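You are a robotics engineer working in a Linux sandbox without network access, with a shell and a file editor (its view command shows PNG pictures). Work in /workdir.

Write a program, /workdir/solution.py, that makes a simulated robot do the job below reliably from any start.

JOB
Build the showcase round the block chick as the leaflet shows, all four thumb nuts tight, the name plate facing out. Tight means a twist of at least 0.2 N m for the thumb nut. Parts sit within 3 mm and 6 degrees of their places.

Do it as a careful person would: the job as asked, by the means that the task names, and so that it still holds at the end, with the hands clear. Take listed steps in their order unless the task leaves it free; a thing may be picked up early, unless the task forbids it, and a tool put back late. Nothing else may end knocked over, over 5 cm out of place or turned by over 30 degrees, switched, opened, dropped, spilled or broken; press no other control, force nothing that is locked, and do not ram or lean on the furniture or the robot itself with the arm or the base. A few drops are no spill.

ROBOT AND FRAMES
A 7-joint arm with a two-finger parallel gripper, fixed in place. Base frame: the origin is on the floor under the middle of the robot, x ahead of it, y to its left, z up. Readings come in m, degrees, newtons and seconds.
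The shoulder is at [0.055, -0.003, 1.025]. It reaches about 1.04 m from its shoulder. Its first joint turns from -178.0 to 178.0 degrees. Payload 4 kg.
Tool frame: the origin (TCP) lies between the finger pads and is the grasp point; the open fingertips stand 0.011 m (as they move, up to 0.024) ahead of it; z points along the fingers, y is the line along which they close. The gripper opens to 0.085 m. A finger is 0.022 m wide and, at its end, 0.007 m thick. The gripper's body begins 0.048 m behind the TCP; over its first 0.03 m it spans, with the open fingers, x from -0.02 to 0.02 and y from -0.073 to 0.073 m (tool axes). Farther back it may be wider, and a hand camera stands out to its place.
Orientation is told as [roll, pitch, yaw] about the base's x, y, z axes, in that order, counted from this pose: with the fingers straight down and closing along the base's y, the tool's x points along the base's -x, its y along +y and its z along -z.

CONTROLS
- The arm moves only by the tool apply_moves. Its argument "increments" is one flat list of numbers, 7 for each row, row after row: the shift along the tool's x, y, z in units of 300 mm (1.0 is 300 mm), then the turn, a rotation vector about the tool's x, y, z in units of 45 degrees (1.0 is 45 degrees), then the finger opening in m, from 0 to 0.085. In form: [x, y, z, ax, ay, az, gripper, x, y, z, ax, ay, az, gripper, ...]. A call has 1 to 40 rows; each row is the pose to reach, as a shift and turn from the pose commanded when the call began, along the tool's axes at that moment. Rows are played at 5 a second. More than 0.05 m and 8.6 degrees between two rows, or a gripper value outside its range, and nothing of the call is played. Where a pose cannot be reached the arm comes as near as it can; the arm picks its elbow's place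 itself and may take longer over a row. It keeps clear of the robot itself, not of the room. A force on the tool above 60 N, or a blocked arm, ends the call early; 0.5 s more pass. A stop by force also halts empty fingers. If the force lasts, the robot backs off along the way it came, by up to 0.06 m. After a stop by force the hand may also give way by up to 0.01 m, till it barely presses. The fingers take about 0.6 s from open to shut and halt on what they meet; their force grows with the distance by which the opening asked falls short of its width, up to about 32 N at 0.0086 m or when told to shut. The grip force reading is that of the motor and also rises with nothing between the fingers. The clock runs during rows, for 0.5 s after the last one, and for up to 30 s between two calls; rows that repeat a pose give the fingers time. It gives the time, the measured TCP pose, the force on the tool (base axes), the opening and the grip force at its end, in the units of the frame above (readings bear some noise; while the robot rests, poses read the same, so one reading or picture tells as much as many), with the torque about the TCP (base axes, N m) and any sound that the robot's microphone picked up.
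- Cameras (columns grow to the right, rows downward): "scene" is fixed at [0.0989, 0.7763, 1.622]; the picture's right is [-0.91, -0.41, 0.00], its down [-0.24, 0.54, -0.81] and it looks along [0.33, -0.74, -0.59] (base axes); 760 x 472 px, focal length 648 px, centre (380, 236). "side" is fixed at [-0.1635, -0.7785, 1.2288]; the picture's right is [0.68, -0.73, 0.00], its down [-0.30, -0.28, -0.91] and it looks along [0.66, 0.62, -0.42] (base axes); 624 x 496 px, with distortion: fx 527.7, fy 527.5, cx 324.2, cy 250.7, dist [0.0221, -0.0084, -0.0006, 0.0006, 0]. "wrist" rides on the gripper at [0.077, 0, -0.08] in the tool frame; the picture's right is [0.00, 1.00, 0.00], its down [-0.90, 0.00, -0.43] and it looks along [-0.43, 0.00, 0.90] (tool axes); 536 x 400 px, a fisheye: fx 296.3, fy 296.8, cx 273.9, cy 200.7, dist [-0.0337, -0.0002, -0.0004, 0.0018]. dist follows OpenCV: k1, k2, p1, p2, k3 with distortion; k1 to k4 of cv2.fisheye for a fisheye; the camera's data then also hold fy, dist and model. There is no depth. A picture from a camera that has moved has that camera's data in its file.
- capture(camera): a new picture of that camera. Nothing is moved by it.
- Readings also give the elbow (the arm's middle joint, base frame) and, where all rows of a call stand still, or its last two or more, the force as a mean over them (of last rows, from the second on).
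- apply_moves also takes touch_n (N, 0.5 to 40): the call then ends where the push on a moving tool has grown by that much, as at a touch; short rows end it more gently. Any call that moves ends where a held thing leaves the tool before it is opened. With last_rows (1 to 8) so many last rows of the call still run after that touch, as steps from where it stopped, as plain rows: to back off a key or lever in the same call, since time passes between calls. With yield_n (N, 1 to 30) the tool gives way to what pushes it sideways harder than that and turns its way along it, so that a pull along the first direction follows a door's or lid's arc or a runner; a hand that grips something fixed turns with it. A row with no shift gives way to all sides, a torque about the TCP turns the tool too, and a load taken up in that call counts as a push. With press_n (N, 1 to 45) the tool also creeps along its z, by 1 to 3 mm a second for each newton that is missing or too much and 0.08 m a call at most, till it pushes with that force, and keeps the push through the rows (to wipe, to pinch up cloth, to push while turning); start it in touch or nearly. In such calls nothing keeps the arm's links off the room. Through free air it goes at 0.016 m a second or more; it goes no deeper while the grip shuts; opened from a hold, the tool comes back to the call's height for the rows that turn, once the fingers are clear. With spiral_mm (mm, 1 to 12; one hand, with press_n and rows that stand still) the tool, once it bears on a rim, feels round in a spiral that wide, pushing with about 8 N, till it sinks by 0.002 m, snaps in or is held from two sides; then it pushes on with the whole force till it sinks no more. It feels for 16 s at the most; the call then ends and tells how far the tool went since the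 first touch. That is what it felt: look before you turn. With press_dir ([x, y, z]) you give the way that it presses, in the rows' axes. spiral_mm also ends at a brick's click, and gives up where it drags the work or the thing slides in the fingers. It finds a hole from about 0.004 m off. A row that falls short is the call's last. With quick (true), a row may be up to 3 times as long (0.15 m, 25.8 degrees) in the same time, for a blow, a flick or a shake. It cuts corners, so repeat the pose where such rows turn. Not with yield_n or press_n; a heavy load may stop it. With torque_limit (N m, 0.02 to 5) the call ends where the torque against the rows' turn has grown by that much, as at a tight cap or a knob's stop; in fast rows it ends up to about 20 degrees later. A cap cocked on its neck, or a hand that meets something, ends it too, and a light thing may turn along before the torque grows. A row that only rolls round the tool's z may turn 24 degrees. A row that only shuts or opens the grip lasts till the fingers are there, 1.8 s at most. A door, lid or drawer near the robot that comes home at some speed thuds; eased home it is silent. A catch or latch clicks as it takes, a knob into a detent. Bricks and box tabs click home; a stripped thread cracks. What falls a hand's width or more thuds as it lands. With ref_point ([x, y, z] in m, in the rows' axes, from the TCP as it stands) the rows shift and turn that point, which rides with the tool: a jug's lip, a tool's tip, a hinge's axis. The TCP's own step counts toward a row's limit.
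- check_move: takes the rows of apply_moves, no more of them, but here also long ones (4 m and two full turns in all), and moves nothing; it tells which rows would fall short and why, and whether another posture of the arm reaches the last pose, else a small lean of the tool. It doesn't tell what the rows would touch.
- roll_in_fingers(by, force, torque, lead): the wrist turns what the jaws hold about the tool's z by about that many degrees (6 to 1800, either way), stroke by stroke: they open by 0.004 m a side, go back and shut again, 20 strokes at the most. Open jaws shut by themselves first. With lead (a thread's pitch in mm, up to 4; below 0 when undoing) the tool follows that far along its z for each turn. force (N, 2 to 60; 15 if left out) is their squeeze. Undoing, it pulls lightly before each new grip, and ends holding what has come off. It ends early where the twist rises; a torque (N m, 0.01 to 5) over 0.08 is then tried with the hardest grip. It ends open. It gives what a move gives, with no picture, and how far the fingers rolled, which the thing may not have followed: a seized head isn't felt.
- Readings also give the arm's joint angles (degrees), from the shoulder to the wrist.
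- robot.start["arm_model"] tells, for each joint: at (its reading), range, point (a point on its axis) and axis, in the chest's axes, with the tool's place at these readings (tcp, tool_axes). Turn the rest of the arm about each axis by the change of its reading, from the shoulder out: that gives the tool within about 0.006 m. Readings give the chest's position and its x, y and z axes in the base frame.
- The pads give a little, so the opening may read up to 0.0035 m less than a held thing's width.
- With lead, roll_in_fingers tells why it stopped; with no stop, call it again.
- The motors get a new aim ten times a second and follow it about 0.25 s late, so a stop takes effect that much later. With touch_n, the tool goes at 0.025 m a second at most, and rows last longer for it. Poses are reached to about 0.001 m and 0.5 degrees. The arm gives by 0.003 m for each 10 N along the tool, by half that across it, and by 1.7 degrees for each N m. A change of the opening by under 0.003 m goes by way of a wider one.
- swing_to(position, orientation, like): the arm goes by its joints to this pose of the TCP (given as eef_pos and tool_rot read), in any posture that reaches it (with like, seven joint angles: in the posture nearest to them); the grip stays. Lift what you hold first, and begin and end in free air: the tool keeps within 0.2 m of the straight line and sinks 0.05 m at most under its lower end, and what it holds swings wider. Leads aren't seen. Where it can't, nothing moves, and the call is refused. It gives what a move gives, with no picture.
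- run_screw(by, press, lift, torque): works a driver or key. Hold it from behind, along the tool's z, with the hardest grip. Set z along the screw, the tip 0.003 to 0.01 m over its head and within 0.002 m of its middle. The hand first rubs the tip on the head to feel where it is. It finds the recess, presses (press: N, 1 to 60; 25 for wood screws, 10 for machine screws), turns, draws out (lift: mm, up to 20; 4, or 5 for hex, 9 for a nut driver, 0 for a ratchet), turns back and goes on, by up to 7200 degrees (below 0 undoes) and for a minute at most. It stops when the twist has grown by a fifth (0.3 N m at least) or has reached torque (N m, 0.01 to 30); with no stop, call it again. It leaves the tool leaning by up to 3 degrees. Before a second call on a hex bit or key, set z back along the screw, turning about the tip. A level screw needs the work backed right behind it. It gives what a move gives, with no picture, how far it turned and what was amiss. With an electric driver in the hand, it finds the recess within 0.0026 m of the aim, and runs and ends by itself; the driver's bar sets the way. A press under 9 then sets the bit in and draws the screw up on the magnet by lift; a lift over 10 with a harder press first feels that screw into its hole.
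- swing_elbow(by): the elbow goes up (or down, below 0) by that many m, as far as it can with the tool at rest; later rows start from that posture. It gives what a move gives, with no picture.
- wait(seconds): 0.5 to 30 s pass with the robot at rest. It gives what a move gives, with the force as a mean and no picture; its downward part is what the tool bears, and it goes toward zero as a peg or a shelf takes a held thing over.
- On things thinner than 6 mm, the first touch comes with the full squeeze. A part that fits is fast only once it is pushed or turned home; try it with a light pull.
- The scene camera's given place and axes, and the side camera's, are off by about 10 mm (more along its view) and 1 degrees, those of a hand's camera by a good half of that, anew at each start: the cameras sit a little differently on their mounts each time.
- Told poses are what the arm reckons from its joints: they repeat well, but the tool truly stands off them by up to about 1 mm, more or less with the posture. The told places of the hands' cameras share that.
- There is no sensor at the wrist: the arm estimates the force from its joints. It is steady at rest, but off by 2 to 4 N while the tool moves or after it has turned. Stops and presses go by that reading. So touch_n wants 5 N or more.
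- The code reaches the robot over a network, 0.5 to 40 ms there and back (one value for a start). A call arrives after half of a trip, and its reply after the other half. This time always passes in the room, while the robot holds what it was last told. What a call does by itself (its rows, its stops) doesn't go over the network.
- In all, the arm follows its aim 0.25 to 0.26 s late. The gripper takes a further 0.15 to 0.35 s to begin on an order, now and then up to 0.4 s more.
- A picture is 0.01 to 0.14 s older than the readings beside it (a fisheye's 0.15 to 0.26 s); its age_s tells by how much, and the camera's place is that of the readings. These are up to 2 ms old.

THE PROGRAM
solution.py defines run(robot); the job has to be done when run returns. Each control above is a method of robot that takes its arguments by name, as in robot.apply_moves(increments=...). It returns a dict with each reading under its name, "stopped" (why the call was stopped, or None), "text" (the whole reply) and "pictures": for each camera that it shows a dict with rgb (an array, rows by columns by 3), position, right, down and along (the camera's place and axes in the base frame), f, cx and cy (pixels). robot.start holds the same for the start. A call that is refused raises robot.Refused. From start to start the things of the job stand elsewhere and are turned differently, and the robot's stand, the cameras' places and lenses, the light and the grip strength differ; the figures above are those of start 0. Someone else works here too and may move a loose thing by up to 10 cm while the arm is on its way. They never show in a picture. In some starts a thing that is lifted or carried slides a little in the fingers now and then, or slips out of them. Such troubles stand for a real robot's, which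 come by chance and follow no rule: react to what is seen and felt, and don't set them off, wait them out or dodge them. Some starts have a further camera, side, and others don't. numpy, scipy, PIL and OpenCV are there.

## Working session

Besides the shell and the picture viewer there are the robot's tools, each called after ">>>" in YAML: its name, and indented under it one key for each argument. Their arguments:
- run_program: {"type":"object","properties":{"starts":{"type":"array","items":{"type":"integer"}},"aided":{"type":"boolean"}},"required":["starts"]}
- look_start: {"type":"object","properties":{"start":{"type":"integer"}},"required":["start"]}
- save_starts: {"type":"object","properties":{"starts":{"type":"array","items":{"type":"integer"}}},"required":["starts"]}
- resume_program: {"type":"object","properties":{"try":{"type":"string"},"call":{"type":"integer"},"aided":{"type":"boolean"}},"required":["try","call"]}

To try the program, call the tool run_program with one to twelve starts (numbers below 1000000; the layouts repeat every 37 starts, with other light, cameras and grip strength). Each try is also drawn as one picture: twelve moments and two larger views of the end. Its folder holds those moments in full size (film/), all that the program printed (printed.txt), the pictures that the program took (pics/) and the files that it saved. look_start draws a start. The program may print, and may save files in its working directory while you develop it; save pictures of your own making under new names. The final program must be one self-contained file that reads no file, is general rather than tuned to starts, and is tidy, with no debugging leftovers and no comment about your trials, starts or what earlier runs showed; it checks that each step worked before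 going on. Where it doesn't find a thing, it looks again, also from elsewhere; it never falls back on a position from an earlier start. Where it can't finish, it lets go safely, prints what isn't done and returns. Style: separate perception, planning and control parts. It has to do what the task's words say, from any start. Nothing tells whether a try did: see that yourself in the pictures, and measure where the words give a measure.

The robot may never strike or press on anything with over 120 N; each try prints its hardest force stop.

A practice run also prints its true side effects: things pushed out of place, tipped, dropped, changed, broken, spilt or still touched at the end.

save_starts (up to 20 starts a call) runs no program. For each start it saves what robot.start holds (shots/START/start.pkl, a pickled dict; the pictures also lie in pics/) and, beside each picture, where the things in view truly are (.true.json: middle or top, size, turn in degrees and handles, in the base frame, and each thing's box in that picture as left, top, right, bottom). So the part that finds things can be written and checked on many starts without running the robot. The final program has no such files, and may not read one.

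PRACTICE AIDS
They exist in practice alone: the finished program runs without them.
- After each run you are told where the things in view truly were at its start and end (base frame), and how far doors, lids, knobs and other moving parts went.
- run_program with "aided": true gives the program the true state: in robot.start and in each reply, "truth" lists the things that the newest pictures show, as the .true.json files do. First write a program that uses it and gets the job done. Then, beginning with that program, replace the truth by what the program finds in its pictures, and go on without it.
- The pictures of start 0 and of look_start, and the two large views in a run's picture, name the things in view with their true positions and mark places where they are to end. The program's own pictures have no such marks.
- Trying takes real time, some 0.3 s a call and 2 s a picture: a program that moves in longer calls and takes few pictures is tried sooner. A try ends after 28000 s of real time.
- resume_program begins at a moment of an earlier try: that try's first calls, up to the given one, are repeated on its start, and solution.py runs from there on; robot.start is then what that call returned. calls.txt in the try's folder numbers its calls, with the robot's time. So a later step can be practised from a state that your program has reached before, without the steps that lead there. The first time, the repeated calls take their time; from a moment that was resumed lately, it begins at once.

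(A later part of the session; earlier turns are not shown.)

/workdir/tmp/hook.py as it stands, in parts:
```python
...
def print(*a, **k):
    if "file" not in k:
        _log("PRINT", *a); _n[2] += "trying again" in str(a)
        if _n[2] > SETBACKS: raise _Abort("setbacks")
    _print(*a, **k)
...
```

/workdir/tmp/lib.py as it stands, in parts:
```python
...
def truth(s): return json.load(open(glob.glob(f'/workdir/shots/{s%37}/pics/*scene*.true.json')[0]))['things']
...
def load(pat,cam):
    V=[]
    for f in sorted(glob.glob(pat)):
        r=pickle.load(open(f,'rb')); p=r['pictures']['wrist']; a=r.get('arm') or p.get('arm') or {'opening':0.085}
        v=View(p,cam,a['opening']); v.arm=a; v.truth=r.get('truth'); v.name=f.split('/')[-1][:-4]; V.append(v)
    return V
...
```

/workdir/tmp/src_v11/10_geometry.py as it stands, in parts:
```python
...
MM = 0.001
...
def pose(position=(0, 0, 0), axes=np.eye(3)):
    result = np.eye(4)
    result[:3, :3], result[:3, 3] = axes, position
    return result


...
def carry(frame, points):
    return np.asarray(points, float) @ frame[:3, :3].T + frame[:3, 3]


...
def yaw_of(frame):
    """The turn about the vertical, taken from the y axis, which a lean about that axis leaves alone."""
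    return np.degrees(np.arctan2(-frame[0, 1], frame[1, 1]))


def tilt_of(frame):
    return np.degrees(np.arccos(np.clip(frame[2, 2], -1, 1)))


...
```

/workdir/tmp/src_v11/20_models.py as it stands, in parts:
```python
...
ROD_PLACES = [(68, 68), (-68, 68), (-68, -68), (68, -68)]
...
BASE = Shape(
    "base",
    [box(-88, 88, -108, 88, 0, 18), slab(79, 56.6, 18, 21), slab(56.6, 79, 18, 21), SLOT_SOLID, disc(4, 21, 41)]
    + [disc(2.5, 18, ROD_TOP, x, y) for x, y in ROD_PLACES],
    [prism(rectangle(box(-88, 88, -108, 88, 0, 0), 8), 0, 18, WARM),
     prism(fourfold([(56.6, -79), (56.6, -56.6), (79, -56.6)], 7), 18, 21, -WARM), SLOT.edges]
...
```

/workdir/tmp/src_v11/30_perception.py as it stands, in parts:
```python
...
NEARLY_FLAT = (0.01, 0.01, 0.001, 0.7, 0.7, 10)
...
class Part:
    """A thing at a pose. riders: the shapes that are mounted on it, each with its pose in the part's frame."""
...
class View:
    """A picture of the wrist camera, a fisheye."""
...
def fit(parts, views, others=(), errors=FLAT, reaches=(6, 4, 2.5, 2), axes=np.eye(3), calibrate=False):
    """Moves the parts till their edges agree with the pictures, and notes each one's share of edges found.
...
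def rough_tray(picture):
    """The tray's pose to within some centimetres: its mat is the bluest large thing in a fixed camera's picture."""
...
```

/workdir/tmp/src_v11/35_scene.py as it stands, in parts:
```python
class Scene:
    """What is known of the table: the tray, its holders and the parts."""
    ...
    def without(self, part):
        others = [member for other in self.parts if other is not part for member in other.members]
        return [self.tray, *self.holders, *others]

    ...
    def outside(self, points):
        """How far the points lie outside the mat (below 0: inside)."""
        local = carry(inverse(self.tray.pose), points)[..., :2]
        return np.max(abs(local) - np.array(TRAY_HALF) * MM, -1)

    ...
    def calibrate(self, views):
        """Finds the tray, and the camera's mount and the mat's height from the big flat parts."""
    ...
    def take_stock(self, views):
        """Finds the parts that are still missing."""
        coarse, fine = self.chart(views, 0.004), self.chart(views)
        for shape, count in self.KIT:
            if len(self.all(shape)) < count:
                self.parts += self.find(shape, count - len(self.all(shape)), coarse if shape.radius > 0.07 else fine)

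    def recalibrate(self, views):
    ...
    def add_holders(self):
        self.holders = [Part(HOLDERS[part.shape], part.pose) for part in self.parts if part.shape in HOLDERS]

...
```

>>> run_program:
  starts: [212,213,214,215,216,217,218,219,220,221,222,223]
  aided: false

```text
start 212: the program ran to its end; ended at 1253 s after 550 calls; force stops 0; side effects: none; picture: runs/032_start212/film.png
truly, at the start (base frame, m): showcase base middle [0.58, 0.276, 0.816], turned -45.0 degrees; thrust bearing middle [0.52, 0.03, 0.745], turned 133.0 degrees; red turntable middle [0.711, -0.032, 0.762], turned -45.0 degrees; block chick middle [0.709, 0.199, 0.776], turned -59.0 degrees; showcase lid middle [0.806, 0.092, 0.765], turned -45.0 degrees; slotted post middle [0.364, 0.301, 0.799], turned -45.0 degrees; clear pane middle [0.279, 0.407, 0.797], turned -45.0 degrees; slotted post middle [0.414, 0.35, 0.799], turned -45.0 degrees; clear pane middle [0.322, 0.449, 0.797], turned -45.0 degrees; slotted post middle [0.463, 0.4, 0.799], turned -45.0 degrees; clear pane middle [0.364, 0.491, 0.797], turned -45.0 degrees; slotted post middle [0.513, 0.449, 0.799], turned -45.0 degrees; clear pane middle [0.407, 0.534, 0.797], turned -45.0 degrees; name plate middle [0.742, 0.226, 0.763], turned -45.0 degrees; thumb nut middle [0.451, 0.096, 0.747], turned -113.0 degrees; thumb nut middle [0.617, 0.057, 0.756], turned 87.0 degrees
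truly, at the end (base frame, m): showcase base middle [0.552, 0.273, 0.816], turned -44.0 degrees; thrust bearing middle [0.56, 0.281, 0.776], turned 149.0 degrees; red turntable middle [0.559, 0.281, 0.794], turned -13.0 degrees; block chick middle [0.562, 0.284, 0.826], turned -43.0 degrees; showcase lid middle [0.56, 0.28, 0.883], turned -43.0 degrees; slotted post middle [0.656, 0.283, 0.817], turned -43.0 degrees; clear pane middle [0.606, 0.33, 0.819], turned -44.0 degrees; slotted post middle [0.557, 0.377, 0.817], turned -43.0 degrees; clear pane middle [0.609, 0.233, 0.819], turned -134.0 degrees; slotted post middle [0.561, 0.185, 0.817], turned -44.0 degrees; clear pane middle [0.51, 0.328, 0.819], turned -134.0 degrees; slotted post middle [0.463, 0.279, 0.817], turned 47.0 degrees; clear pane middle [0.512, 0.232, 0.819], turned -44.0 degrees; name plate middle [0.493, 0.21, 0.781], turned -44.0 degrees; thumb nut middle [0.557, 0.377, 0.882], turned -20.0 degrees; thumb nut middle [0.463, 0.278, 0.882], turned 179.0 degrees
post: it has slid in the fingers; trying again
post: it slipped out of the fingers; trying again
lid: it slipped out of the fingers; trying again
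nut: it has slid in the fingers; trying again
nut: it has slid in the fingers; trying again
The showcase is built.

start 213: the program ran to its end; ended at 1055 s after 469 calls; force stops 0; side effects: none; picture: runs/032_start213/film.png
truly, at the start (base frame, m): showcase base middle [0.454, 0.382, 0.816], turned -45.0 degrees; thrust bearing middle [0.457, 0.151, 0.754], turned -80.0 degrees; red turntable middle [0.605, 0.048, 0.762], turned -62.0 degrees; block chick middle [0.545, 0.261, 0.776], turned -45.0 degrees; showcase lid middle [0.68, 0.198, 0.765], turned -45.0 degrees; slotted post middle [0.238, 0.407, 0.799], turned -45.0 degrees; clear pane middle [0.153, 0.513, 0.797], turned -45.0 degrees; slotted post middle [0.288, 0.456, 0.799], turned -45.0 degrees; clear pane middle [0.196, 0.555, 0.797], turned -45.0 degrees; slotted post middle [0.337, 0.506, 0.799], turned -45.0 degrees; clear pane middle [0.238, 0.597, 0.797], turned -45.0 degrees; slotted post middle [0.387, 0.555, 0.799], turned -45.0 degrees; clear pane middle [0.281, 0.64, 0.797], turned -45.0 degrees; name plate middle [0.616, 0.332, 0.763], turned -45.0 degrees; thumb nut middle [0.427, 0.219, 0.756], turned -91.0 degrees; thumb nut middle [0.278, 0.269, 0.747], turned 44.0 degrees
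truly, at the end (base frame, m): showcase base middle [0.444, 0.391, 0.816], turned -44.0 degrees; thrust bearing middle [0.451, 0.398, 0.776], turned -65.0 degrees; red turntable middle [0.451, 0.398, 0.794], turned -31.0 degrees; block chick middle [0.455, 0.4, 0.826], turned -44.0 degrees; showcase lid middle [0.452, 0.398, 0.883], turned -44.0 degrees; slotted post middle [0.548, 0.4, 0.817], turned -44.0 degrees; clear pane middle [0.499, 0.448, 0.819], turned -44.0 degrees; slotted post middle [0.45, 0.494, 0.817], turned -43.0 degrees; clear pane middle [0.501, 0.35, 0.819], turned -134.0 degrees; slotted post middle [0.453, 0.302, 0.817], turned -45.0 degrees; clear pane middle [0.404, 0.445, 0.819], turned -134.0 degrees; slotted post middle [0.355, 0.397, 0.817], turned -44.0 degrees; clear pane middle [0.405, 0.349, 0.819], turned -44.0 degrees; name plate middle [0.384, 0.329, 0.781], turned -45.0 degrees; thumb nut middle [0.45, 0.494, 0.882], turned -38.0 degrees; thumb nut middle [0.547, 0.399, 0.882], turned 158.0 degrees
turntable: it doesn't lie as it did; trying again
pane: it has slid in the fingers; trying again
The showcase is built.

start 214: the program ran to its end; ended at 1129 s after 493 calls; force stops 0; side effects: none; picture: runs/032_start214/film.png
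truly, at the start (base frame, m): showcase base middle [0.544, 0.311, 0.816], turned -45.0 degrees; thrust bearing middle [0.566, 0.102, 0.754], turned -123.0 degrees; red turntable middle [0.675, 0.004, 0.762], turned -45.0 degrees; block chick middle [0.564, -0.005, 0.766], turned -129.0 degrees; showcase lid middle [0.771, 0.127, 0.765], turned -45.0 degrees; slotted post middle [0.329, 0.336, 0.799], turned -45.0 degrees; clear pane middle [0.244, 0.442, 0.797], turned -45.0 degrees; slotted post middle [0.378, 0.385, 0.799], turned -45.0 degrees; clear pane middle [0.286, 0.484, 0.797], turned -45.0 degrees; slotted post middle [0.428, 0.435, 0.799], turned -45.0 degrees; clear pane middle [0.329, 0.527, 0.797], turned -45.0 degrees; slotted post middle [0.477, 0.484, 0.799], turned -45.0 degrees; clear pane middle [0.371, 0.569, 0.797], turned -45.0 degrees; name plate middle [0.707, 0.262, 0.763], turned -45.0 degrees; thumb nut middle [0.637, 0.209, 0.756], turned -141.0 degrees; thumb nut middle [0.391, 0.224, 0.756], turned 154.0 degrees
truly, at the end (base frame, m): showcase base middle [0.531, 0.315, 0.816], turned -44.0 degrees; thrust bearing middle [0.539, 0.323, 0.776], turned -107.0 degrees; red turntable middle [0.539, 0.323, 0.794], turned -14.0 degrees; block chick middle [0.542, 0.326, 0.826], turned -44.0 degrees; showcase lid middle [0.54, 0.323, 0.883], turned -44.0 degrees; slotted post middle [0.635, 0.324, 0.817], turned -44.0 degrees; clear pane middle [0.586, 0.373, 0.819], turned -44.0 degrees; slotted post middle [0.537, 0.419, 0.817], turned -43.0 degrees; clear pane middle [0.589, 0.276, 0.819], turned -134.0 degrees; slotted post middle [0.54, 0.227, 0.817], turned -44.0 degrees; clear pane middle [0.491, 0.37, 0.819], turned -133.0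 degrees; slotted post middle [0.443, 0.321, 0.817], turned -44.0 degrees; clear pane middle [0.492, 0.275, 0.819], turned -44.0 degrees; name plate middle [0.471, 0.253, 0.781], turned -44.0 degrees; thumb nut middle [0.442, 0.321, 0.882], turned 58.0 degrees; thumb nut middle [0.634, 0.324, 0.882], turned 42.0 degrees
chick: it doesn't lie as it did; trying again
post: it doesn't lie as it did; trying again
nut: it has slid in the fingers; trying again
The showcase is built.

start 215: the program ran to its end; ended at 968 s after 425 calls; force stops 0; side effects: none; picture: runs/032_start215/film.png
truly, at the start (base frame, m): showcase base middle [0.505, -0.165, 0.816], turned -90.0 degrees; thrust bearing middle [0.405, -0.357, 0.754], turned -72.0 degrees; red turntable middle [0.38, -0.475, 0.762], turned -90.0 degrees; block chick middle [0.365, -0.21, 0.776], turned -147.0 degrees; showcase lid middle [0.535, -0.455, 0.765], turned -90.0 degrees; slotted post middle [0.37, 0.005, 0.799], turned -90.0 degrees; clear pane middle [0.385, 0.14, 0.797], turned -90.0 degrees; slotted post middle [0.44, 0.005, 0.799], turned -90.0 degrees; clear pane middle [0.445, 0.14, 0.797], turned -90.0 degrees; slotted post middle [0.51, 0.005, 0.799], turned -90.0 degrees; clear pane middle [0.505, 0.14, 0.797], turned -90.0 degrees; slotted post middle [0.58, 0.005, 0.799], turned -90.0 degrees; clear pane middle [0.565, 0.14, 0.797], turned -90.0 degrees; name plate middle [0.585, -0.315, 0.763], turned -90.0 degrees; thumb nut middle [0.304, 0.02, 0.75], turned -75.0 degrees; thumb nut middle [0.304, -0.117, 0.75], turned -89.0 degrees
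truly, at the end (base frame, m): showcase base middle [0.501, -0.151, 0.816], turned -89.0 degrees; thrust bearing middle [0.511, -0.151, 0.776], turned -43.0 degrees; red turntable middle [0.511, -0.151, 0.794], turned -60.0 degrees; block chick middle [0.516, -0.152, 0.826], turned -90.0 degrees; showcase lid middle [0.511, -0.152, 0.883], turned -89.0 degrees; slotted post middle [0.58, -0.219, 0.817], turned -89.0 degrees; clear pane middle [0.58, -0.151, 0.819], turned -89.0 degrees; slotted post middle [0.579, -0.083, 0.817], turned -90.0 degrees; clear pane middle [0.512, -0.22, 0.819], turned -179.0 degrees; slotted post middle [0.443, -0.22, 0.817], turned -90.0 degrees; clear pane middle [0.511, -0.083, 0.819], turned -179.0 degrees; slotted post middle [0.442, -0.084, 0.817], turned -90.0 degrees; clear pane middle [0.443, -0.152, 0.819], turned -89.0 degrees; name plate middle [0.414, -0.152, 0.781], turned -89.0 degrees; thumb nut middle [0.579, -0.218, 0.882], turned 22.0 degrees; thumb nut middle [0.578, -0.082, 0.882], turned 11.0 degrees
The showcase is built.

start 216: the program ran to its end; ended at 1000 s after 432 calls; force stops 0; side effects: none; picture: runs/032_start216/film.png
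truly, at the start (base frame, m): showcase base middle [0.544, 0.382, 0.816], turned -45.0 degrees; thrust bearing middle [0.564, 0.173, 0.754], turned -46.0 degrees; red turntable middle [0.675, 0.074, 0.762], turned -45.0 degrees; block chick middle [0.661, 0.309, 0.776], turned -49.0 degrees; showcase lid middle [0.771, 0.198, 0.765], turned -45.0 degrees; slotted post middle [0.329, 0.407, 0.799], turned -45.0 degrees; clear pane middle [0.244, 0.513, 0.797], turned -45.0 degrees; slotted post middle [0.378, 0.456, 0.799], turned -45.0 degrees; clear pane middle [0.286, 0.555, 0.797], turned -45.0 degrees; slotted post middle [0.428, 0.506, 0.799], turned -45.0 degrees; clear pane middle [0.329, 0.598, 0.797], turned -45.0 degrees; slotted post middle [0.477, 0.555, 0.799], turned -45.0 degrees; clear pane middle [0.371, 0.64, 0.797], turned -45.0 degrees; name plate middle [0.707, 0.332, 0.763], turned -45.0 degrees; thumb nut middle [0.361, 0.258, 0.747], turned 163.0 degrees; thumb nut middle [0.5, 0.202, 0.756], turned 176.0 degrees
truly, at the end (base frame, m): showcase base middle [0.511, 0.373, 0.816], turned -44.0 degrees; thrust bearing middle [0.519, 0.38, 0.776], turned -30.0 degrees; red turntable middle [0.519, 0.38, 0.794], turned -15.0 degrees; block chick middle [0.522, 0.383, 0.826], turned -45.0 degrees; showcase lid middle [0.519, 0.381, 0.883], turned -44.0 degrees; slotted post middle [0.615, 0.382, 0.817], turned -44.0 degrees; clear pane middle [0.566, 0.429, 0.819], turned -44.0 degrees; slotted post middle [0.517, 0.476, 0.817], turned -44.0 degrees; clear pane middle [0.568, 0.334, 0.819], turned 46.0 degrees; slotted post middle [0.521, 0.284, 0.817], turned -44.0 degrees; clear pane middle [0.47, 0.428, 0.819], turned -134.0 degrees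; slotted post middle [0.423, 0.379, 0.817], turned -44.0 degrees; clear pane middle [0.472, 0.332, 0.819], turned -44.0 degrees; name plate middle [0.452, 0.311, 0.781], turned -44.0 degrees; thumb nut middle [0.614, 0.382, 0.882], turned -105.0 degrees; thumb nut middle [0.422, 0.379, 0.882], turned -61.0 degrees
post: it slipped out of the fingers; trying again
The showcase is built.

start 217: the program ran to its end; ended at 806 s after 508 calls; force stops 0; side effects: none; picture: runs/032_start217/film.png
truly, at the start (base frame, m): showcase base middle [0.473, 0.409, 0.817], turned 58.0 degrees; thrust bearing middle [0.533, 0.173, 0.754], turned -43.0 degrees; red turntable middle [0.598, 0.083, 0.762], turned 34.0 degrees; block chick middle [0.414, 0.221, 0.776], turned 9.0 degrees; showcase lid middle [0.7, 0.198, 0.765], turned -45.0 degrees; slotted post middle [0.258, 0.407, 0.799], turned -45.0 degrees; clear pane middle [0.173, 0.513, 0.797], turned -45.0 degrees; slotted post middle [0.308, 0.456, 0.799], turned -45.0 degrees; clear pane middle [0.216, 0.555, 0.797], turned -45.0 degrees; slotted post middle [0.357, 0.506, 0.799], turned -45.0 degrees; clear pane middle [0.258, 0.598, 0.797], turned -45.0 degrees; slotted post middle [0.407, 0.555, 0.799], turned -45.0 degrees; clear pane middle [0.301, 0.64, 0.797], turned -45.0 degrees; name plate middle [0.636, 0.332, 0.763], turned -45.0 degrees; thumb nut middle [0.183, 0.361, 0.747], turned -179.0 degrees; thumb nut middle [0.148, 0.405, 0.747], turned 152.0 degrees
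truly, at the end (base frame, m): showcase base middle [0.475, 0.409, 0.817], turned 58.0 degrees; thrust bearing middle [0.468, 0.414, 0.777], turned -16.0 degrees; red turntable middle [0.468, 0.414, 0.795], turned 77.0 degrees; block chick middle [0.464, 0.415, 0.827], turned 58.0 degrees; showcase lid middle [0.467, 0.413, 0.884], turned -33.0 degrees; slotted post middle [0.561, 0.435, 0.819], turned -32.0 degrees; clear pane middle [0.503, 0.47, 0.82], turned -32.0 degrees; slotted post middle [0.446, 0.508, 0.818], turned -33.0 degrees; clear pane middle [0.524, 0.378, 0.82], turned -123.0 degrees; slotted post middle [0.488, 0.321, 0.817], turned -32.0 degrees; clear pane middle [0.409, 0.45, 0.819], turned -123.0 degrees; slotted post middle [0.373, 0.393, 0.817], turned -30.0 degrees; clear pane middle [0.43, 0.358, 0.819], turned -32.0 degrees; name plate middle [0.637, 0.332, 0.763], turned -45.0 degrees; thumb nut middle [0.183, 0.361, 0.747], turned -179.0 degrees; thumb nut middle [0.148, 0.405, 0.747], turned 152.0 degrees
nut: it has slid in the fingers; trying again
nut: it has slid in the fingers; trying again
nut: it has slid in the fingers; trying again
nut: it has slid in the fingers; trying again
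nut: it has slid in the fingers; trying again
nut: it has slid in the fingers; trying again
nut: it has slid in the fingers; trying again
nut: it has slid in the fingers; trying again
Stopped: the nut went wrong 8 times.
Not in place or not tight: nut, nut, nut, nut, name plate.

start 218: the program ran to its end; ended at 1053 s after 466 calls; force stops 0; side effects: none; picture: runs/032_start218/film.png
truly, at the start (base frame, m): showcase base middle [0.475, 0.488, 0.816], turned 44.0 degrees; thrust bearing middle [0.501, 0.246, 0.754], turned 27.0 degrees; red turntable middle [0.605, 0.145, 0.762], turned -45.0 degrees; block chick middle [0.392, 0.352, 0.776], turned -148.0 degrees; showcase lid middle [0.7, 0.269, 0.765], turned -45.0 degrees; slotted post middle [0.258, 0.477, 0.799], turned -45.0 degrees; clear pane middle [0.173, 0.583, 0.797], turned -45.0 degrees; slotted post middle [0.308, 0.527, 0.799], turned -45.0 degrees; clear pane middle [0.216, 0.626, 0.797], turned -45.0 degrees; slotted post middle [0.357, 0.576, 0.799], turned -45.0 degrees; clear pane middle [0.258, 0.668, 0.797], turned -45.0 degrees; slotted post middle [0.407, 0.626, 0.799], turned -45.0 degrees; clear pane middle [0.301, 0.711, 0.797], turned -45.0 degrees; name plate middle [0.636, 0.403, 0.763], turned -45.0 degrees; thumb nut middle [0.344, 0.429, 0.756], turned 103.0 degrees; thumb nut middle [0.156, 0.535, 0.756], turned 5.0 degrees
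truly, at the end (base frame, m): showcase base middle [0.462, 0.466, 0.816], turned 45.0 degrees; thrust bearing middle [0.456, 0.473, 0.776], turned 42.0 degrees; red turntable middle [0.456, 0.473, 0.794], turned -15.0 degrees; block chick middle [0.453, 0.475, 0.826], turned 45.0 degrees; showcase lid middle [0.455, 0.473, 0.883], turned -45.0 degrees; slotted post middle [0.455, 0.569, 0.817], turned -45.0 degrees; clear pane middle [0.504, 0.521, 0.819], turned -45.0 degrees; slotted post middle [0.552, 0.473, 0.817], turned -43.0 degrees; clear pane middle [0.407, 0.521, 0.819], turned 45.0 degrees; slotted post middle [0.359, 0.473, 0.817], turned -45.0 degrees; clear pane middle [0.504, 0.425, 0.819], turned -135.0 degrees; slotted post middle [0.455, 0.377, 0.817], turned -46.0 degrees; clear pane middle [0.408, 0.425, 0.819], turned -45.0 degrees; name plate middle [0.523, 0.405, 0.781], turned 45.0 degrees; thumb nut middle [0.455, 0.377, 0.882], turned 153.0 degrees; thumb nut middle [0.359, 0.473, 0.882], turned -50.0 degrees
pane: it slipped out of the fingers; trying again
The showcase is built.

start 219: the program ran to its end; ended at 1057 s after 477 calls; force stops 0; side effects: none; picture: runs/032_start219/film.png
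truly, at the start (base frame, m): showcase base middle [0.505, -0.065, 0.816], turned -90.0 degrees; thrust bearing middle [0.417, -0.215, 0.754], turned -171.0 degrees; red turntable middle [0.371, -0.37, 0.762], turned 13.0 degrees; block chick middle [0.348, -0.133, 0.776], turned 35.0 degrees; showcase lid middle [0.535, -0.355, 0.765], turned -90.0 degrees; slotted post middle [0.37, 0.105, 0.799], turned -90.0 degrees; clear pane middle [0.385, 0.24, 0.797], turned -90.0 degrees; slotted post middle [0.44, 0.105, 0.799], turned -90.0 degrees; clear pane middle [0.445, 0.24, 0.797], turned -90.0 degrees; slotted post middle [0.51, 0.105, 0.799], turned -90.0 degrees; clear pane middle [0.505, 0.24, 0.797], turned -90.0 degrees; slotted post middle [0.58, 0.105, 0.799], turned -90.0 degrees; clear pane middle [0.565, 0.24, 0.797], turned -90.0 degrees; name plate middle [0.585, -0.215, 0.763], turned -90.0 degrees; thumb nut middle [0.301, -0.02, 0.747], turned -113.0 degrees; thumb nut middle [0.449, 0.05, 0.756], turned -82.0 degrees
truly, at the end (base frame, m): showcase base middle [0.5, -0.049, 0.816], turned -90.0 degrees; thrust bearing middle [0.511, -0.05, 0.776], turned -141.0 degrees; red turntable middle [0.511, -0.049, 0.794], turned 58.0 degrees; block chick middle [0.515, -0.049, 0.826], turned -89.0 degrees; showcase lid middle [0.511, -0.049, 0.883], turned -90.0 degrees; slotted post middle [0.579, -0.116, 0.817], turned -90.0 degrees; clear pane middle [0.579, -0.048, 0.819], turned -89.0 degrees; slotted post middle [0.578, 0.019, 0.817], turned -91.0 degrees; clear pane middle [0.511, -0.117, 0.819], turned -180.0 degrees; slotted post middle [0.443, -0.117, 0.817], turned -90.0 degrees; clear pane middle [0.511, 0.02, 0.819], turned 180.0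 degrees; slotted post middle [0.442, 0.019, 0.817], turned -88.0 degrees; clear pane middle [0.443, -0.049, 0.819], turned -90.0 degrees; name plate middle [0.414, -0.049, 0.781], turned -90.0 degrees; thumb nut middle [0.579, -0.117, 0.882], turned -27.0 degrees; thumb nut middle [0.442, 0.019, 0.882], turned -3.0 degrees
The showcase is built.

start 220: the program ran to its end; ended at 1040 s after 441 calls; force stops 0; side effects: none; picture: runs/032_start220/film.png
truly, at the start (base frame, m): showcase base middle [0.43, 0.419, 0.816], turned 137.0 degrees; thrust bearing middle [0.514, 0.188, 0.754], turned 121.0 degrees; red turntable middle [0.593, 0.07, 0.762], turned -45.0 degrees; block chick middle [0.601, 0.281, 0.776], turned -80.0 degrees; showcase lid middle [0.694, 0.178, 0.765], turned 46.0 degrees; slotted post middle [0.247, 0.402, 0.799], turned -45.0 degrees; clear pane middle [0.162, 0.508, 0.797], turned -45.0 degrees; slotted post middle [0.296, 0.451, 0.799], turned -45.0 degrees; clear pane middle [0.204, 0.55, 0.797], turned -45.0 degrees; slotted post middle [0.346, 0.501, 0.799], turned -45.0 degrees; clear pane middle [0.247, 0.593, 0.797], turned -45.0 degrees; slotted post middle [0.395, 0.55, 0.799], turned -45.0 degrees; clear pane middle [0.289, 0.635, 0.797], turned -45.0 degrees; name plate middle [0.625, 0.328, 0.763], turned -45.0 degrees; thumb nut middle [0.295, 0.683, 0.756], turned -142.0 degrees; thumb nut middle [0.57, 0.38, 0.756], turned 118.0 degrees
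truly, at the end (base frame, m): showcase base middle [0.429, 0.421, 0.816], turned 136.0 degrees; thrust bearing middle [0.422, 0.415, 0.776], turned 152.0 degrees; red turntable middle [0.422, 0.414, 0.794], turned 1.0 degrees; block chick middle [0.42, 0.412, 0.826], turned 136.0 degrees; showcase lid middle [0.422, 0.414, 0.883], turned 46.0 degrees; slotted post middle [0.421, 0.511, 0.817], turned -44.0 degrees; clear pane middle [0.469, 0.464, 0.819], turned -44.0 degrees; slotted post middle [0.519, 0.416, 0.817], turned -44.0 degrees; clear pane middle [0.374, 0.462, 0.819], turned -134.0 degrees; slotted post middle [0.326, 0.413, 0.817], turned -43.0 degrees; clear pane middle [0.472, 0.368, 0.819], turned -135.0 degrees; slotted post middle [0.424, 0.319, 0.817], turned -44.0 degrees; clear pane middle [0.376, 0.366, 0.819], turned -44.0 degrees; name plate middle [0.489, 0.484, 0.781], turned 136.0 degrees; thumb nut middle [0.424, 0.318, 0.882], turned -43.0 degrees; thumb nut middle [0.326, 0.412, 0.882], turned -33.0 degrees
The showcase is built.

start 221: the program ran to its end; ended at 1012 s after 437 calls; force stops 0; side effects: none; picture: runs/032_start221/film.png
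truly, at the start (base frame, m): showcase base middle [0.505, -0.015, 0.816], turned -90.0 degrees; thrust bearing middle [0.363, 0.05, 0.754], turned 39.0 degrees; red turntable middle [0.38, -0.325, 0.762], turned -90.0 degrees; block chick middle [0.484, -0.165, 0.776], turned -90.0 degrees; showcase lid middle [0.535, -0.305, 0.765], turned -90.0 degrees; slotted post middle [0.37, 0.155, 0.799], turned -90.0 degrees; clear pane middle [0.385, 0.29, 0.797], turned -90.0 degrees; slotted post middle [0.44, 0.155, 0.799], turned -90.0 degrees; clear pane middle [0.445, 0.29, 0.797], turned -90.0 degrees; slotted post middle [0.51, 0.155, 0.799], turned -90.0 degrees; clear pane middle [0.505, 0.29, 0.797], turned -90.0 degrees; slotted post middle [0.58, 0.155, 0.799], turned -90.0 degrees; clear pane middle [0.565, 0.29, 0.797], turned -90.0 degrees; name plate middle [0.585, -0.165, 0.763], turned -90.0 degrees; thumb nut middle [0.604, 0.108, 0.756], turned 14.0 degrees; thumb nut middle [0.288, -0.285, 0.747], turned 154.0 degrees
truly, at the end (base frame, m): showcase base middle [0.51, 0.01, 0.816], turned -89.0 degrees; thrust bearing middle [0.52, 0.01, 0.776], turned 40.0 degrees; red turntable middle [0.52, 0.01, 0.794], turned -44.0 degrees; block chick middle [0.525, 0.009, 0.826], turned -89.0 degrees; showcase lid middle [0.52, 0.01, 0.883], turned -89.0 degrees; slotted post middle [0.589, -0.057, 0.817], turned -89.0 degrees; clear pane middle [0.588, 0.012, 0.819], turned -89.0 degrees; slotted post middle [0.587, 0.08, 0.817], turned -90.0 degrees; clear pane middle [0.522, -0.059, 0.819], turned -179.0 degrees; slotted post middle [0.453, -0.06, 0.817], turned -89.0 degrees; clear pane middle [0.519, 0.079, 0.819], turned -179.0 degrees; slotted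 post middle [0.45, 0.077, 0.817], turned -89.0 degrees; clear pane middle [0.451, 0.009, 0.819], turned -89.0 degrees; name plate middle [0.423, 0.008, 0.781], turned -89.0 degrees; thumb nut middle [0.453, -0.059, 0.882], turned 12.0 degrees; thumb nut middle [0.586, 0.079, 0.882], turned -93.0 degrees
The showcase is built.

start 222: the program ran to its end; ended at 903 s after 394 calls; force stops 0; side effects: none; picture: runs/032_start222/film.png
truly, at the start (base frame, m): showcase base middle [0.485, -0.189, 0.816], turned 7.0 degrees; thrust bearing middle [0.469, -0.358, 0.754], turned 166.0 degrees; red turntable middle [0.38, -0.525, 0.762], turned -90.0 degrees; block chick middle [0.532, -0.373, 0.776], turned 7.0 degrees; showcase lid middle [0.535, -0.505, 0.765], turned -90.0 degrees; slotted post middle [0.37, -0.045, 0.799], turned -90.0 degrees; clear pane middle [0.385, 0.09, 0.797], turned -90.0 degrees; slotted post middle [0.44, -0.045, 0.799], turned -90.0 degrees; clear pane middle [0.445, 0.09, 0.797], turned -90.0 degrees; slotted post middle [0.51, -0.045, 0.799], turned -90.0 degrees; clear pane middle [0.505, 0.09, 0.797], turned -90.0 degrees; slotted post middle [0.58, -0.045, 0.799], turned -90.0 degrees; clear pane middle [0.565, 0.09, 0.797], turned -90.0 degrees; name plate middle [0.585, -0.365, 0.763], turned -90.0 degrees; thumb nut middle [0.297, -0.384, 0.747], turned 74.0 degrees; thumb nut middle [0.289, -0.276, 0.747], turned 69.0 degrees
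truly, at the end (base frame, m): showcase base middle [0.487, -0.187, 0.816], turned 6.0 degrees; thrust bearing middle [0.486, -0.177, 0.776], turned 172.0 degrees; red turntable middle [0.486, -0.177, 0.794], turned -54.0 degrees; block chick middle [0.486, -0.173, 0.826], turned 6.0 degrees; showcase lid middle [0.486, -0.178, 0.883], turned -83.0 degrees; slotted post middle [0.562, -0.237, 0.817], turned -85.0 degrees; clear pane middle [0.554, -0.169, 0.819], turned -83.0 degrees; slotted post middle [0.546, -0.101, 0.817], turned -84.0 degrees; clear pane middle [0.494, -0.244, 0.819], turned -174.0 degrees; slotted post middle [0.426, -0.252, 0.817], turned -84.0 degrees; clear pane middle [0.477, -0.109, 0.819], turned -173.0 degrees; slotted post middle [0.41, -0.117, 0.817], turned -83.0 degrees; clear pane middle [0.418, -0.184, 0.819], turned -83.0 degrees; name plate middle [0.497, -0.273, 0.781], turned 7.0 degrees; thumb nut middle [0.426, -0.252, 0.882], turned 145.0 degrees; thumb nut middle [0.546, -0.102, 0.882], turned 152.0 degrees
The showcase is built.

start 223: the program ran to its end; ended at 1034 s after 440 calls; force stops 0; side effects: none; picture: runs/032_start223/film.png
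truly, at the start (base frame, m): showcase base middle [0.58, 0.346, 0.816], turned -45.0 degrees; thrust bearing middle [0.462, 0.159, 0.745], turned 43.0 degrees; red turntable middle [0.724, 0.01, 0.762], turned 77.0 degrees; block chick middle [0.64, 0.099, 0.776], turned 116.0 degrees; showcase lid middle [0.806, 0.163, 0.765], turned -45.0 degrees; slotted post middle [0.364, 0.371, 0.799], turned -45.0 degrees; clear pane middle [0.279, 0.477, 0.797], turned -45.0 degrees; slotted post middle [0.414, 0.421, 0.799], turned -45.0 degrees; clear pane middle [0.322, 0.52, 0.797], turned -45.0 degrees; slotted post middle [0.463, 0.47, 0.799], turned -45.0 degrees; clear pane middle [0.364, 0.562, 0.797], turned -45.0 degrees; slotted post middle [0.513, 0.52, 0.799], turned -45.0 degrees; clear pane middle [0.407, 0.605, 0.797], turned -45.0 degrees; name plate middle [0.742, 0.297, 0.763], turned -45.0 degrees; thumb nut middle [0.257, 0.451, 0.756], turned 92.0 degrees; thumb nut middle [0.326, 0.297, 0.747], turned 67.0 degrees
truly, at the end (base frame, m): showcase base middle [0.544, 0.346, 0.816], turned -43.0 degrees; thrust bearing middle [0.55, 0.353, 0.776], turned 61.0 degrees; red turntable middle [0.55, 0.353, 0.794], turned 108.0 degrees; block chick middle [0.553, 0.355, 0.826], turned -43.0 degrees; showcase lid middle [0.552, 0.354, 0.883], turned -43.0 degrees; slotted post middle [0.647, 0.357, 0.817], turned -43.0 degrees; clear pane middle [0.597, 0.402, 0.819], turned -42.0 degrees; slotted post middle [0.547, 0.449, 0.817], turned -43.0 degrees; clear pane middle [0.602, 0.307, 0.819], turned -133.0 degrees; slotted post middle [0.555, 0.257, 0.817], turned -42.0 degrees; clear pane middle [0.502, 0.399, 0.819], turned -133.0 degrees; slotted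 post middle [0.454, 0.349, 0.817], turned -43.0 degrees; clear pane middle [0.505, 0.302, 0.819], turned -42.0 degrees; name plate middle [0.486, 0.282, 0.781], turned -42.0 degrees; thumb nut middle [0.555, 0.257, 0.882], turned -2.0 degrees; thumb nut middle [0.647, 0.357, 0.882], turned 143.0 degrees
The showcase is built.
```

```bash
cd /workdir; ls runs/032_start217 runs/032_start217/pics | head -20; ls runs/032_start217/pics | wc -l; tail -60 runs/032_start217/calls.txt | cut -c1-170
```

```text
runs/032_start217:
calls.txt
film
film.png
pics
printed.txt
solution.py

runs/032_start217/pics:
000_scene.json
000_scene.png
000_side.json
000_side.png
000_wrist.json
000_wrist.png
002_wrist.json
002_wrist.png
004_wrist.json
004_wrist.png
007_wrist.json
284
449 721.0 s apply_moves
450 721.1 s capture
451 722.6 s apply_moves
452 724.6 s apply_moves
453 726.1 s apply_moves
454 727.4 s apply_moves
455 728.4 s apply_moves
456 730.2 s apply_moves
457 730.2 s capture
458 732.0 s apply_moves
459 734.3 s apply_moves
460 735.4 s apply_moves
461 736.7 s apply_moves
462 737.8 s apply_moves
463 739.6 s apply_moves
464 739.6 s capture
465 741.2 s apply_moves
466 743.1 s apply_moves
467 744.5 s apply_moves
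468 745.8 s apply_moves
469 746.8 s apply_moves
470 748.5 s apply_moves
471 748.5 s capture
472 751.2 s apply_moves
473 751.2 s capture
474 755.3 s apply_moves
475 756.4 s apply_moves
476 757.7 s apply_moves
477 760.0 s apply_moves
478 760.0 s capture
479 762.3 s apply_moves
480 762.3 s capture
481 764.3 s apply_moves
482 764.3 s capture
483 767.1 s apply_moves
484 767.2 s capture
485 768.1 s apply_moves
486 770.6 s apply_moves
487 772.2 s apply_moves
488 777.0 s apply_moves
489 777.0 s capture
490 778.5 s apply_moves
491 780.3 s apply_moves
492 781.6 s apply_moves
493 783.0 s apply_moves
494 783.9 s apply_moves
495 785.6 s apply_moves
496 785.6 s capture
497 787.2 s apply_moves
498 789.0 s apply_moves
499 790.4 s apply_moves
500 791.3 s apply_moves
501 793.2 s apply_moves
502 793.2 s capture
503 797.0 s apply_moves
504 797.0 s capture
505 801.1 s apply_moves
506 802.2 s apply_moves
507 803.7 s apply_moves
508 806.3 s apply_moves
```

View /workdir/runs/032_start217/film.png

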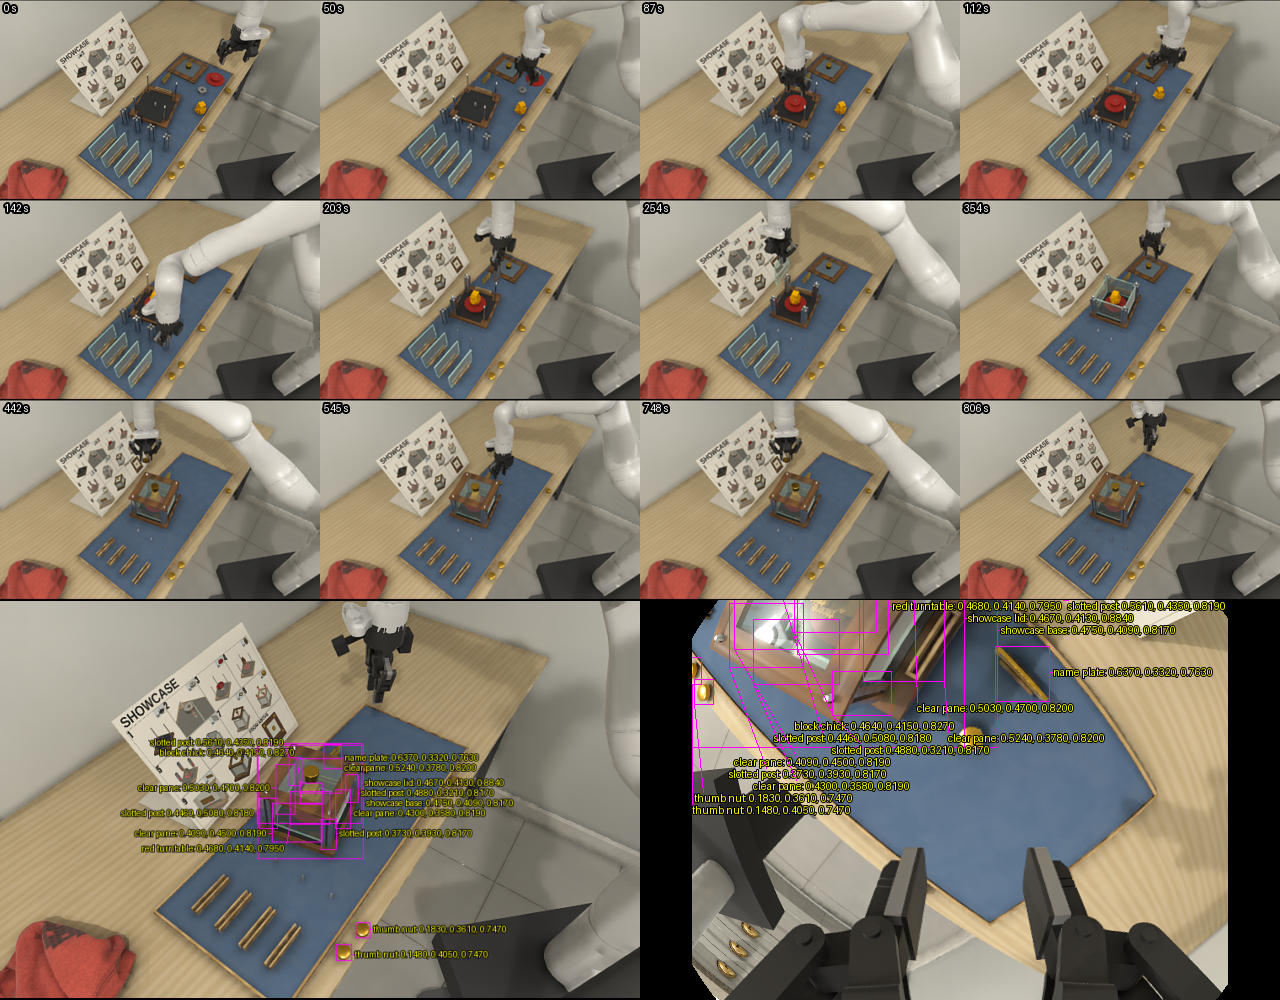

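```bash
cd /workdir && cat runs/032_start217/pics/473_wrist.json | head -c 900; echo; ls runs/032_start217/pics/*wrist.png | sed 's/.*\///; s/_wrist.png//' | awk '$1>195' | tr '\n' ' '; python3 - <<'E'
import cv2,glob,numpy as np
F=sorted(glob.glob('/workdir/runs/032_start217/pics/*wrist.png'))[-18:]
ims=[]
for f in F:
    im=cv2.imread(f); im=cv2.resize(im,(357,266),interpolation=cv2.INTER_AREA); cv2.putText(im,f.split('/')[-1][:3],(10,30),0,0.8,(255,0,255),2); ims.append(im)
cv2.imwrite('/workdir/tmp/m.png',np.vstack([np.hstack(ims[i:i+6]) for i in (0,6,12)]))
E
```

```text
{"position": [0.6758, 0.4101, 1.0202], "right": [0.8616, -0.5076, -0.0022], "down": [-0.4374, -0.7448, 0.5039], "along": [-0.2574, -0.4333, -0.8637], "f": 296.3, "cx": 273.9, "cy": 200.7, "fy": 296.8, "dist": [-0.0337, -0.0002, -0.0004, 0.0018], "model": "fisheye", "age_s": 0.244}
197 200 202 208 211 214 217 219 221 223 229 232 234 237 240 245 251 255 258 260 265 273 280 282 288 290 292 294 300 306 313 321 323 328 330 332 334 340 347 354 362 364 369 371 373 375 381 388 390 396 398 400 402 407 414 422 424 429 431 433 435 441 448 455 463 466 471 473 475 477 482 490 497 504 511 519 521 526 528 530 532 537 544 551 553 
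```

View /workdir/tmp/m.png

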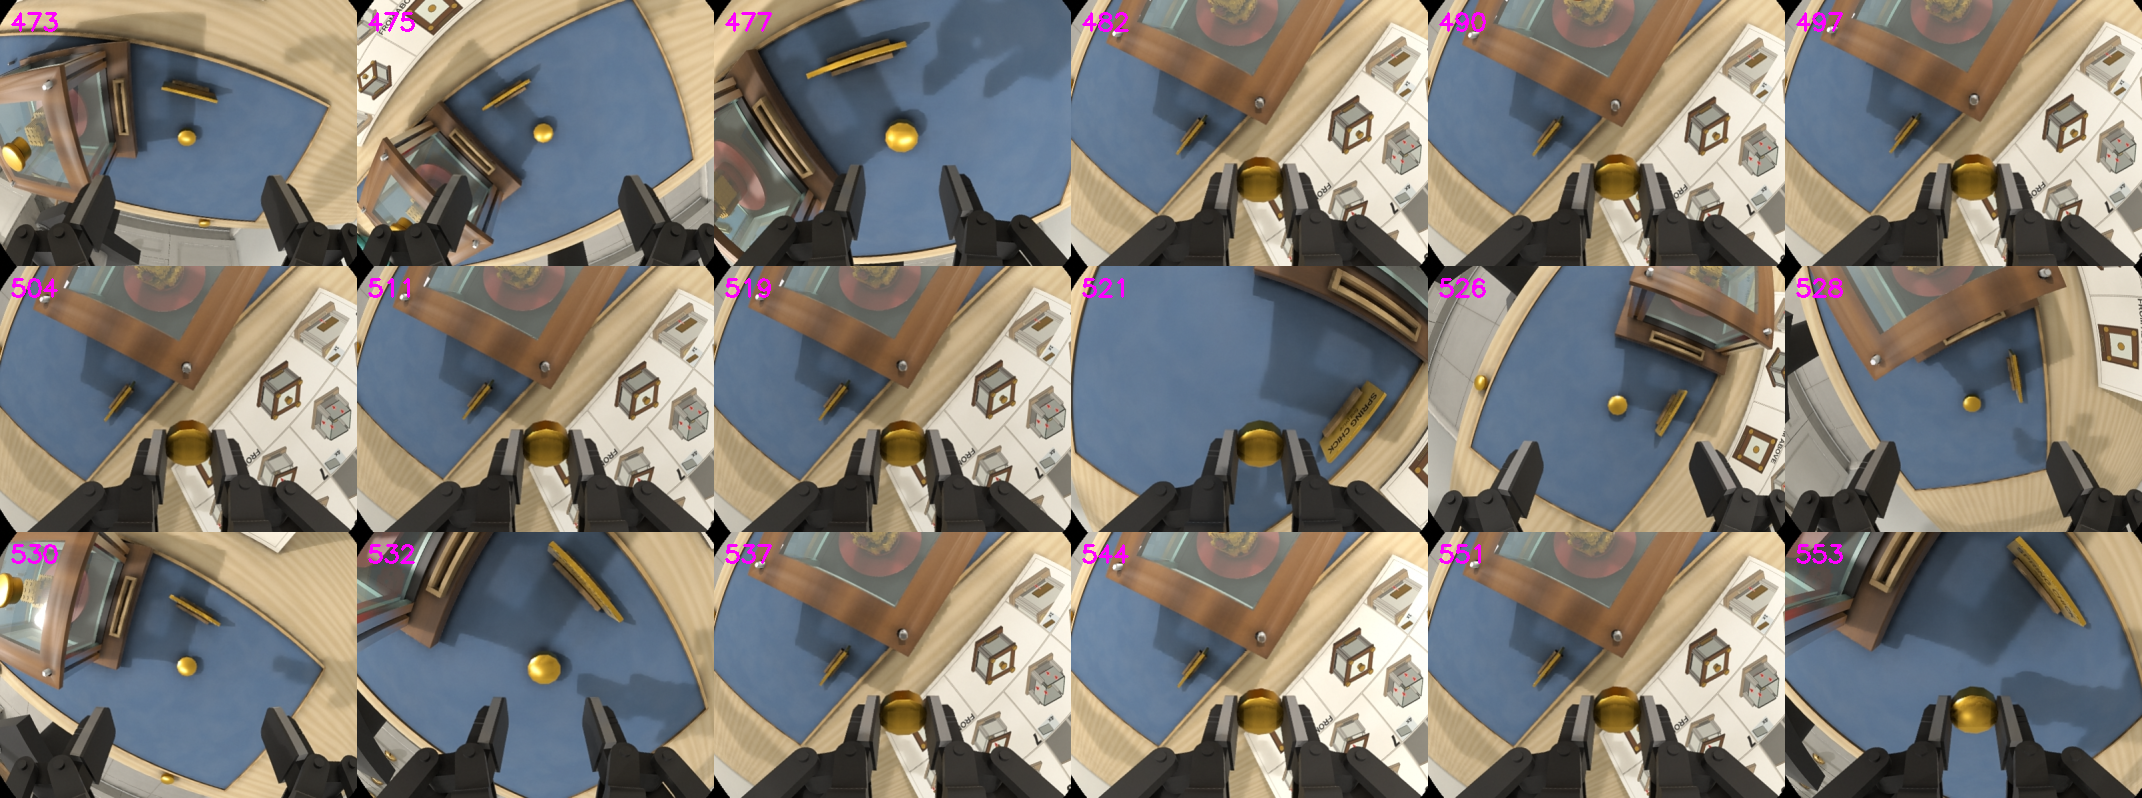

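```bash
cd /workdir && cat > tmp/n1.py <<'EOF'
exec(open('tmp/lib.py').read())
from PIL import Image
d='runs/032_start217/pics/'
def pic(n,cam='wrist'):
    p=json.load(open(f'{d}{n:03d}_{cam}.json')); p['rgb']=np.array(Image.open(f'{d}{n:03d}_{cam}.png').convert('RGB')); return p
N=sorted(int(f.split('/')[-1][:3]) for f in glob.glob(d+'*wrist.png')); print(N[:14])
sc=Scene(rough_tray(pic(0,'scene')))
V=[View(pic(n),sc.camera,0.085) for n in N[1:11]]
sc.calibrate(V); sc.take_stock(V); sc.recalibrate(V); sc.add_holders()
b=sc.base; print('tray',sc.tray.position*1000,'base',b.position*1000,yaw_of(b.pose),tilt_of(b.pose),b.quality, b.pose[:3,2])
t=Part(BASE,b.pose); fit([t],V,sc.without(b),NEARLY_FLAT,(4,3,2)); print('tipped',t.position*1000,tilt_of(t.pose),t.quality,t.pose[:3,2])
for q in (b,t): print([carry(q.pose,np.array([x,y,134])*MM)*1000 for x,y in ROD_PLACES])
print('outside',sc.outside(carry(b.pose,BASE.corners[:8:2]))*1000)
pickle.dump((sc.tray.pose,b.pose,t.pose,sc.camera.mount,sc.camera.gains),open('tmp/n1.pkl','wb'))
print([ (x['name'],x['centre'],x['tilt']) for x in truth(217) if 'base' in x['name']])
for s in range(37):
    x=[x for x in truth(s) if 'base' in x['name']][0]
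    if x['tilt'] or x['centre'][2]>0.8163: print(s,x['centre'],x['tilt'])
EOF
OMP_NUM_THREADS=1 python3 tmp/n1.py; ls -d runs/*_start32 runs/*_start69 runs/*_start106 runs/*_start143 runs/*_start180 2>/dev/null
```

```text
[0, 2, 4, 7, 9, 11, 14, 16, 18, 21, 23, 26, 32, 38]
tray [451.99 361.85 750.35] base [465.24 415.64 750.36] 57.777672250597504 2.450791418631566e-05 0.8481848184818482 [-0. -0.  1.]
tipped [465.32 415.57 751.55] 0.4796179913412944 0.9185430463576159 [-0.01 -0.01  1.  ]
[array([443.97, 509.43, 884.36]), array([371.45, 394.37, 884.36]), array([486.51, 321.86, 884.36]), array([559.02, 436.91, 884.36])]
[array([443.1 , 508.62, 885.91]), array([370.7 , 393.5 , 884.83]), array([485.82, 321.09, 885.18]), array([558.22, 436.21, 886.27])]
outside [-141.42  -98.17    1.08  -42.17]
[('showcase base', [0.473, 0.409, 0.817], 1)]
14 [0.511, 0.396, 0.817] 1
32 [0.473, 0.409, 0.817] 1
```

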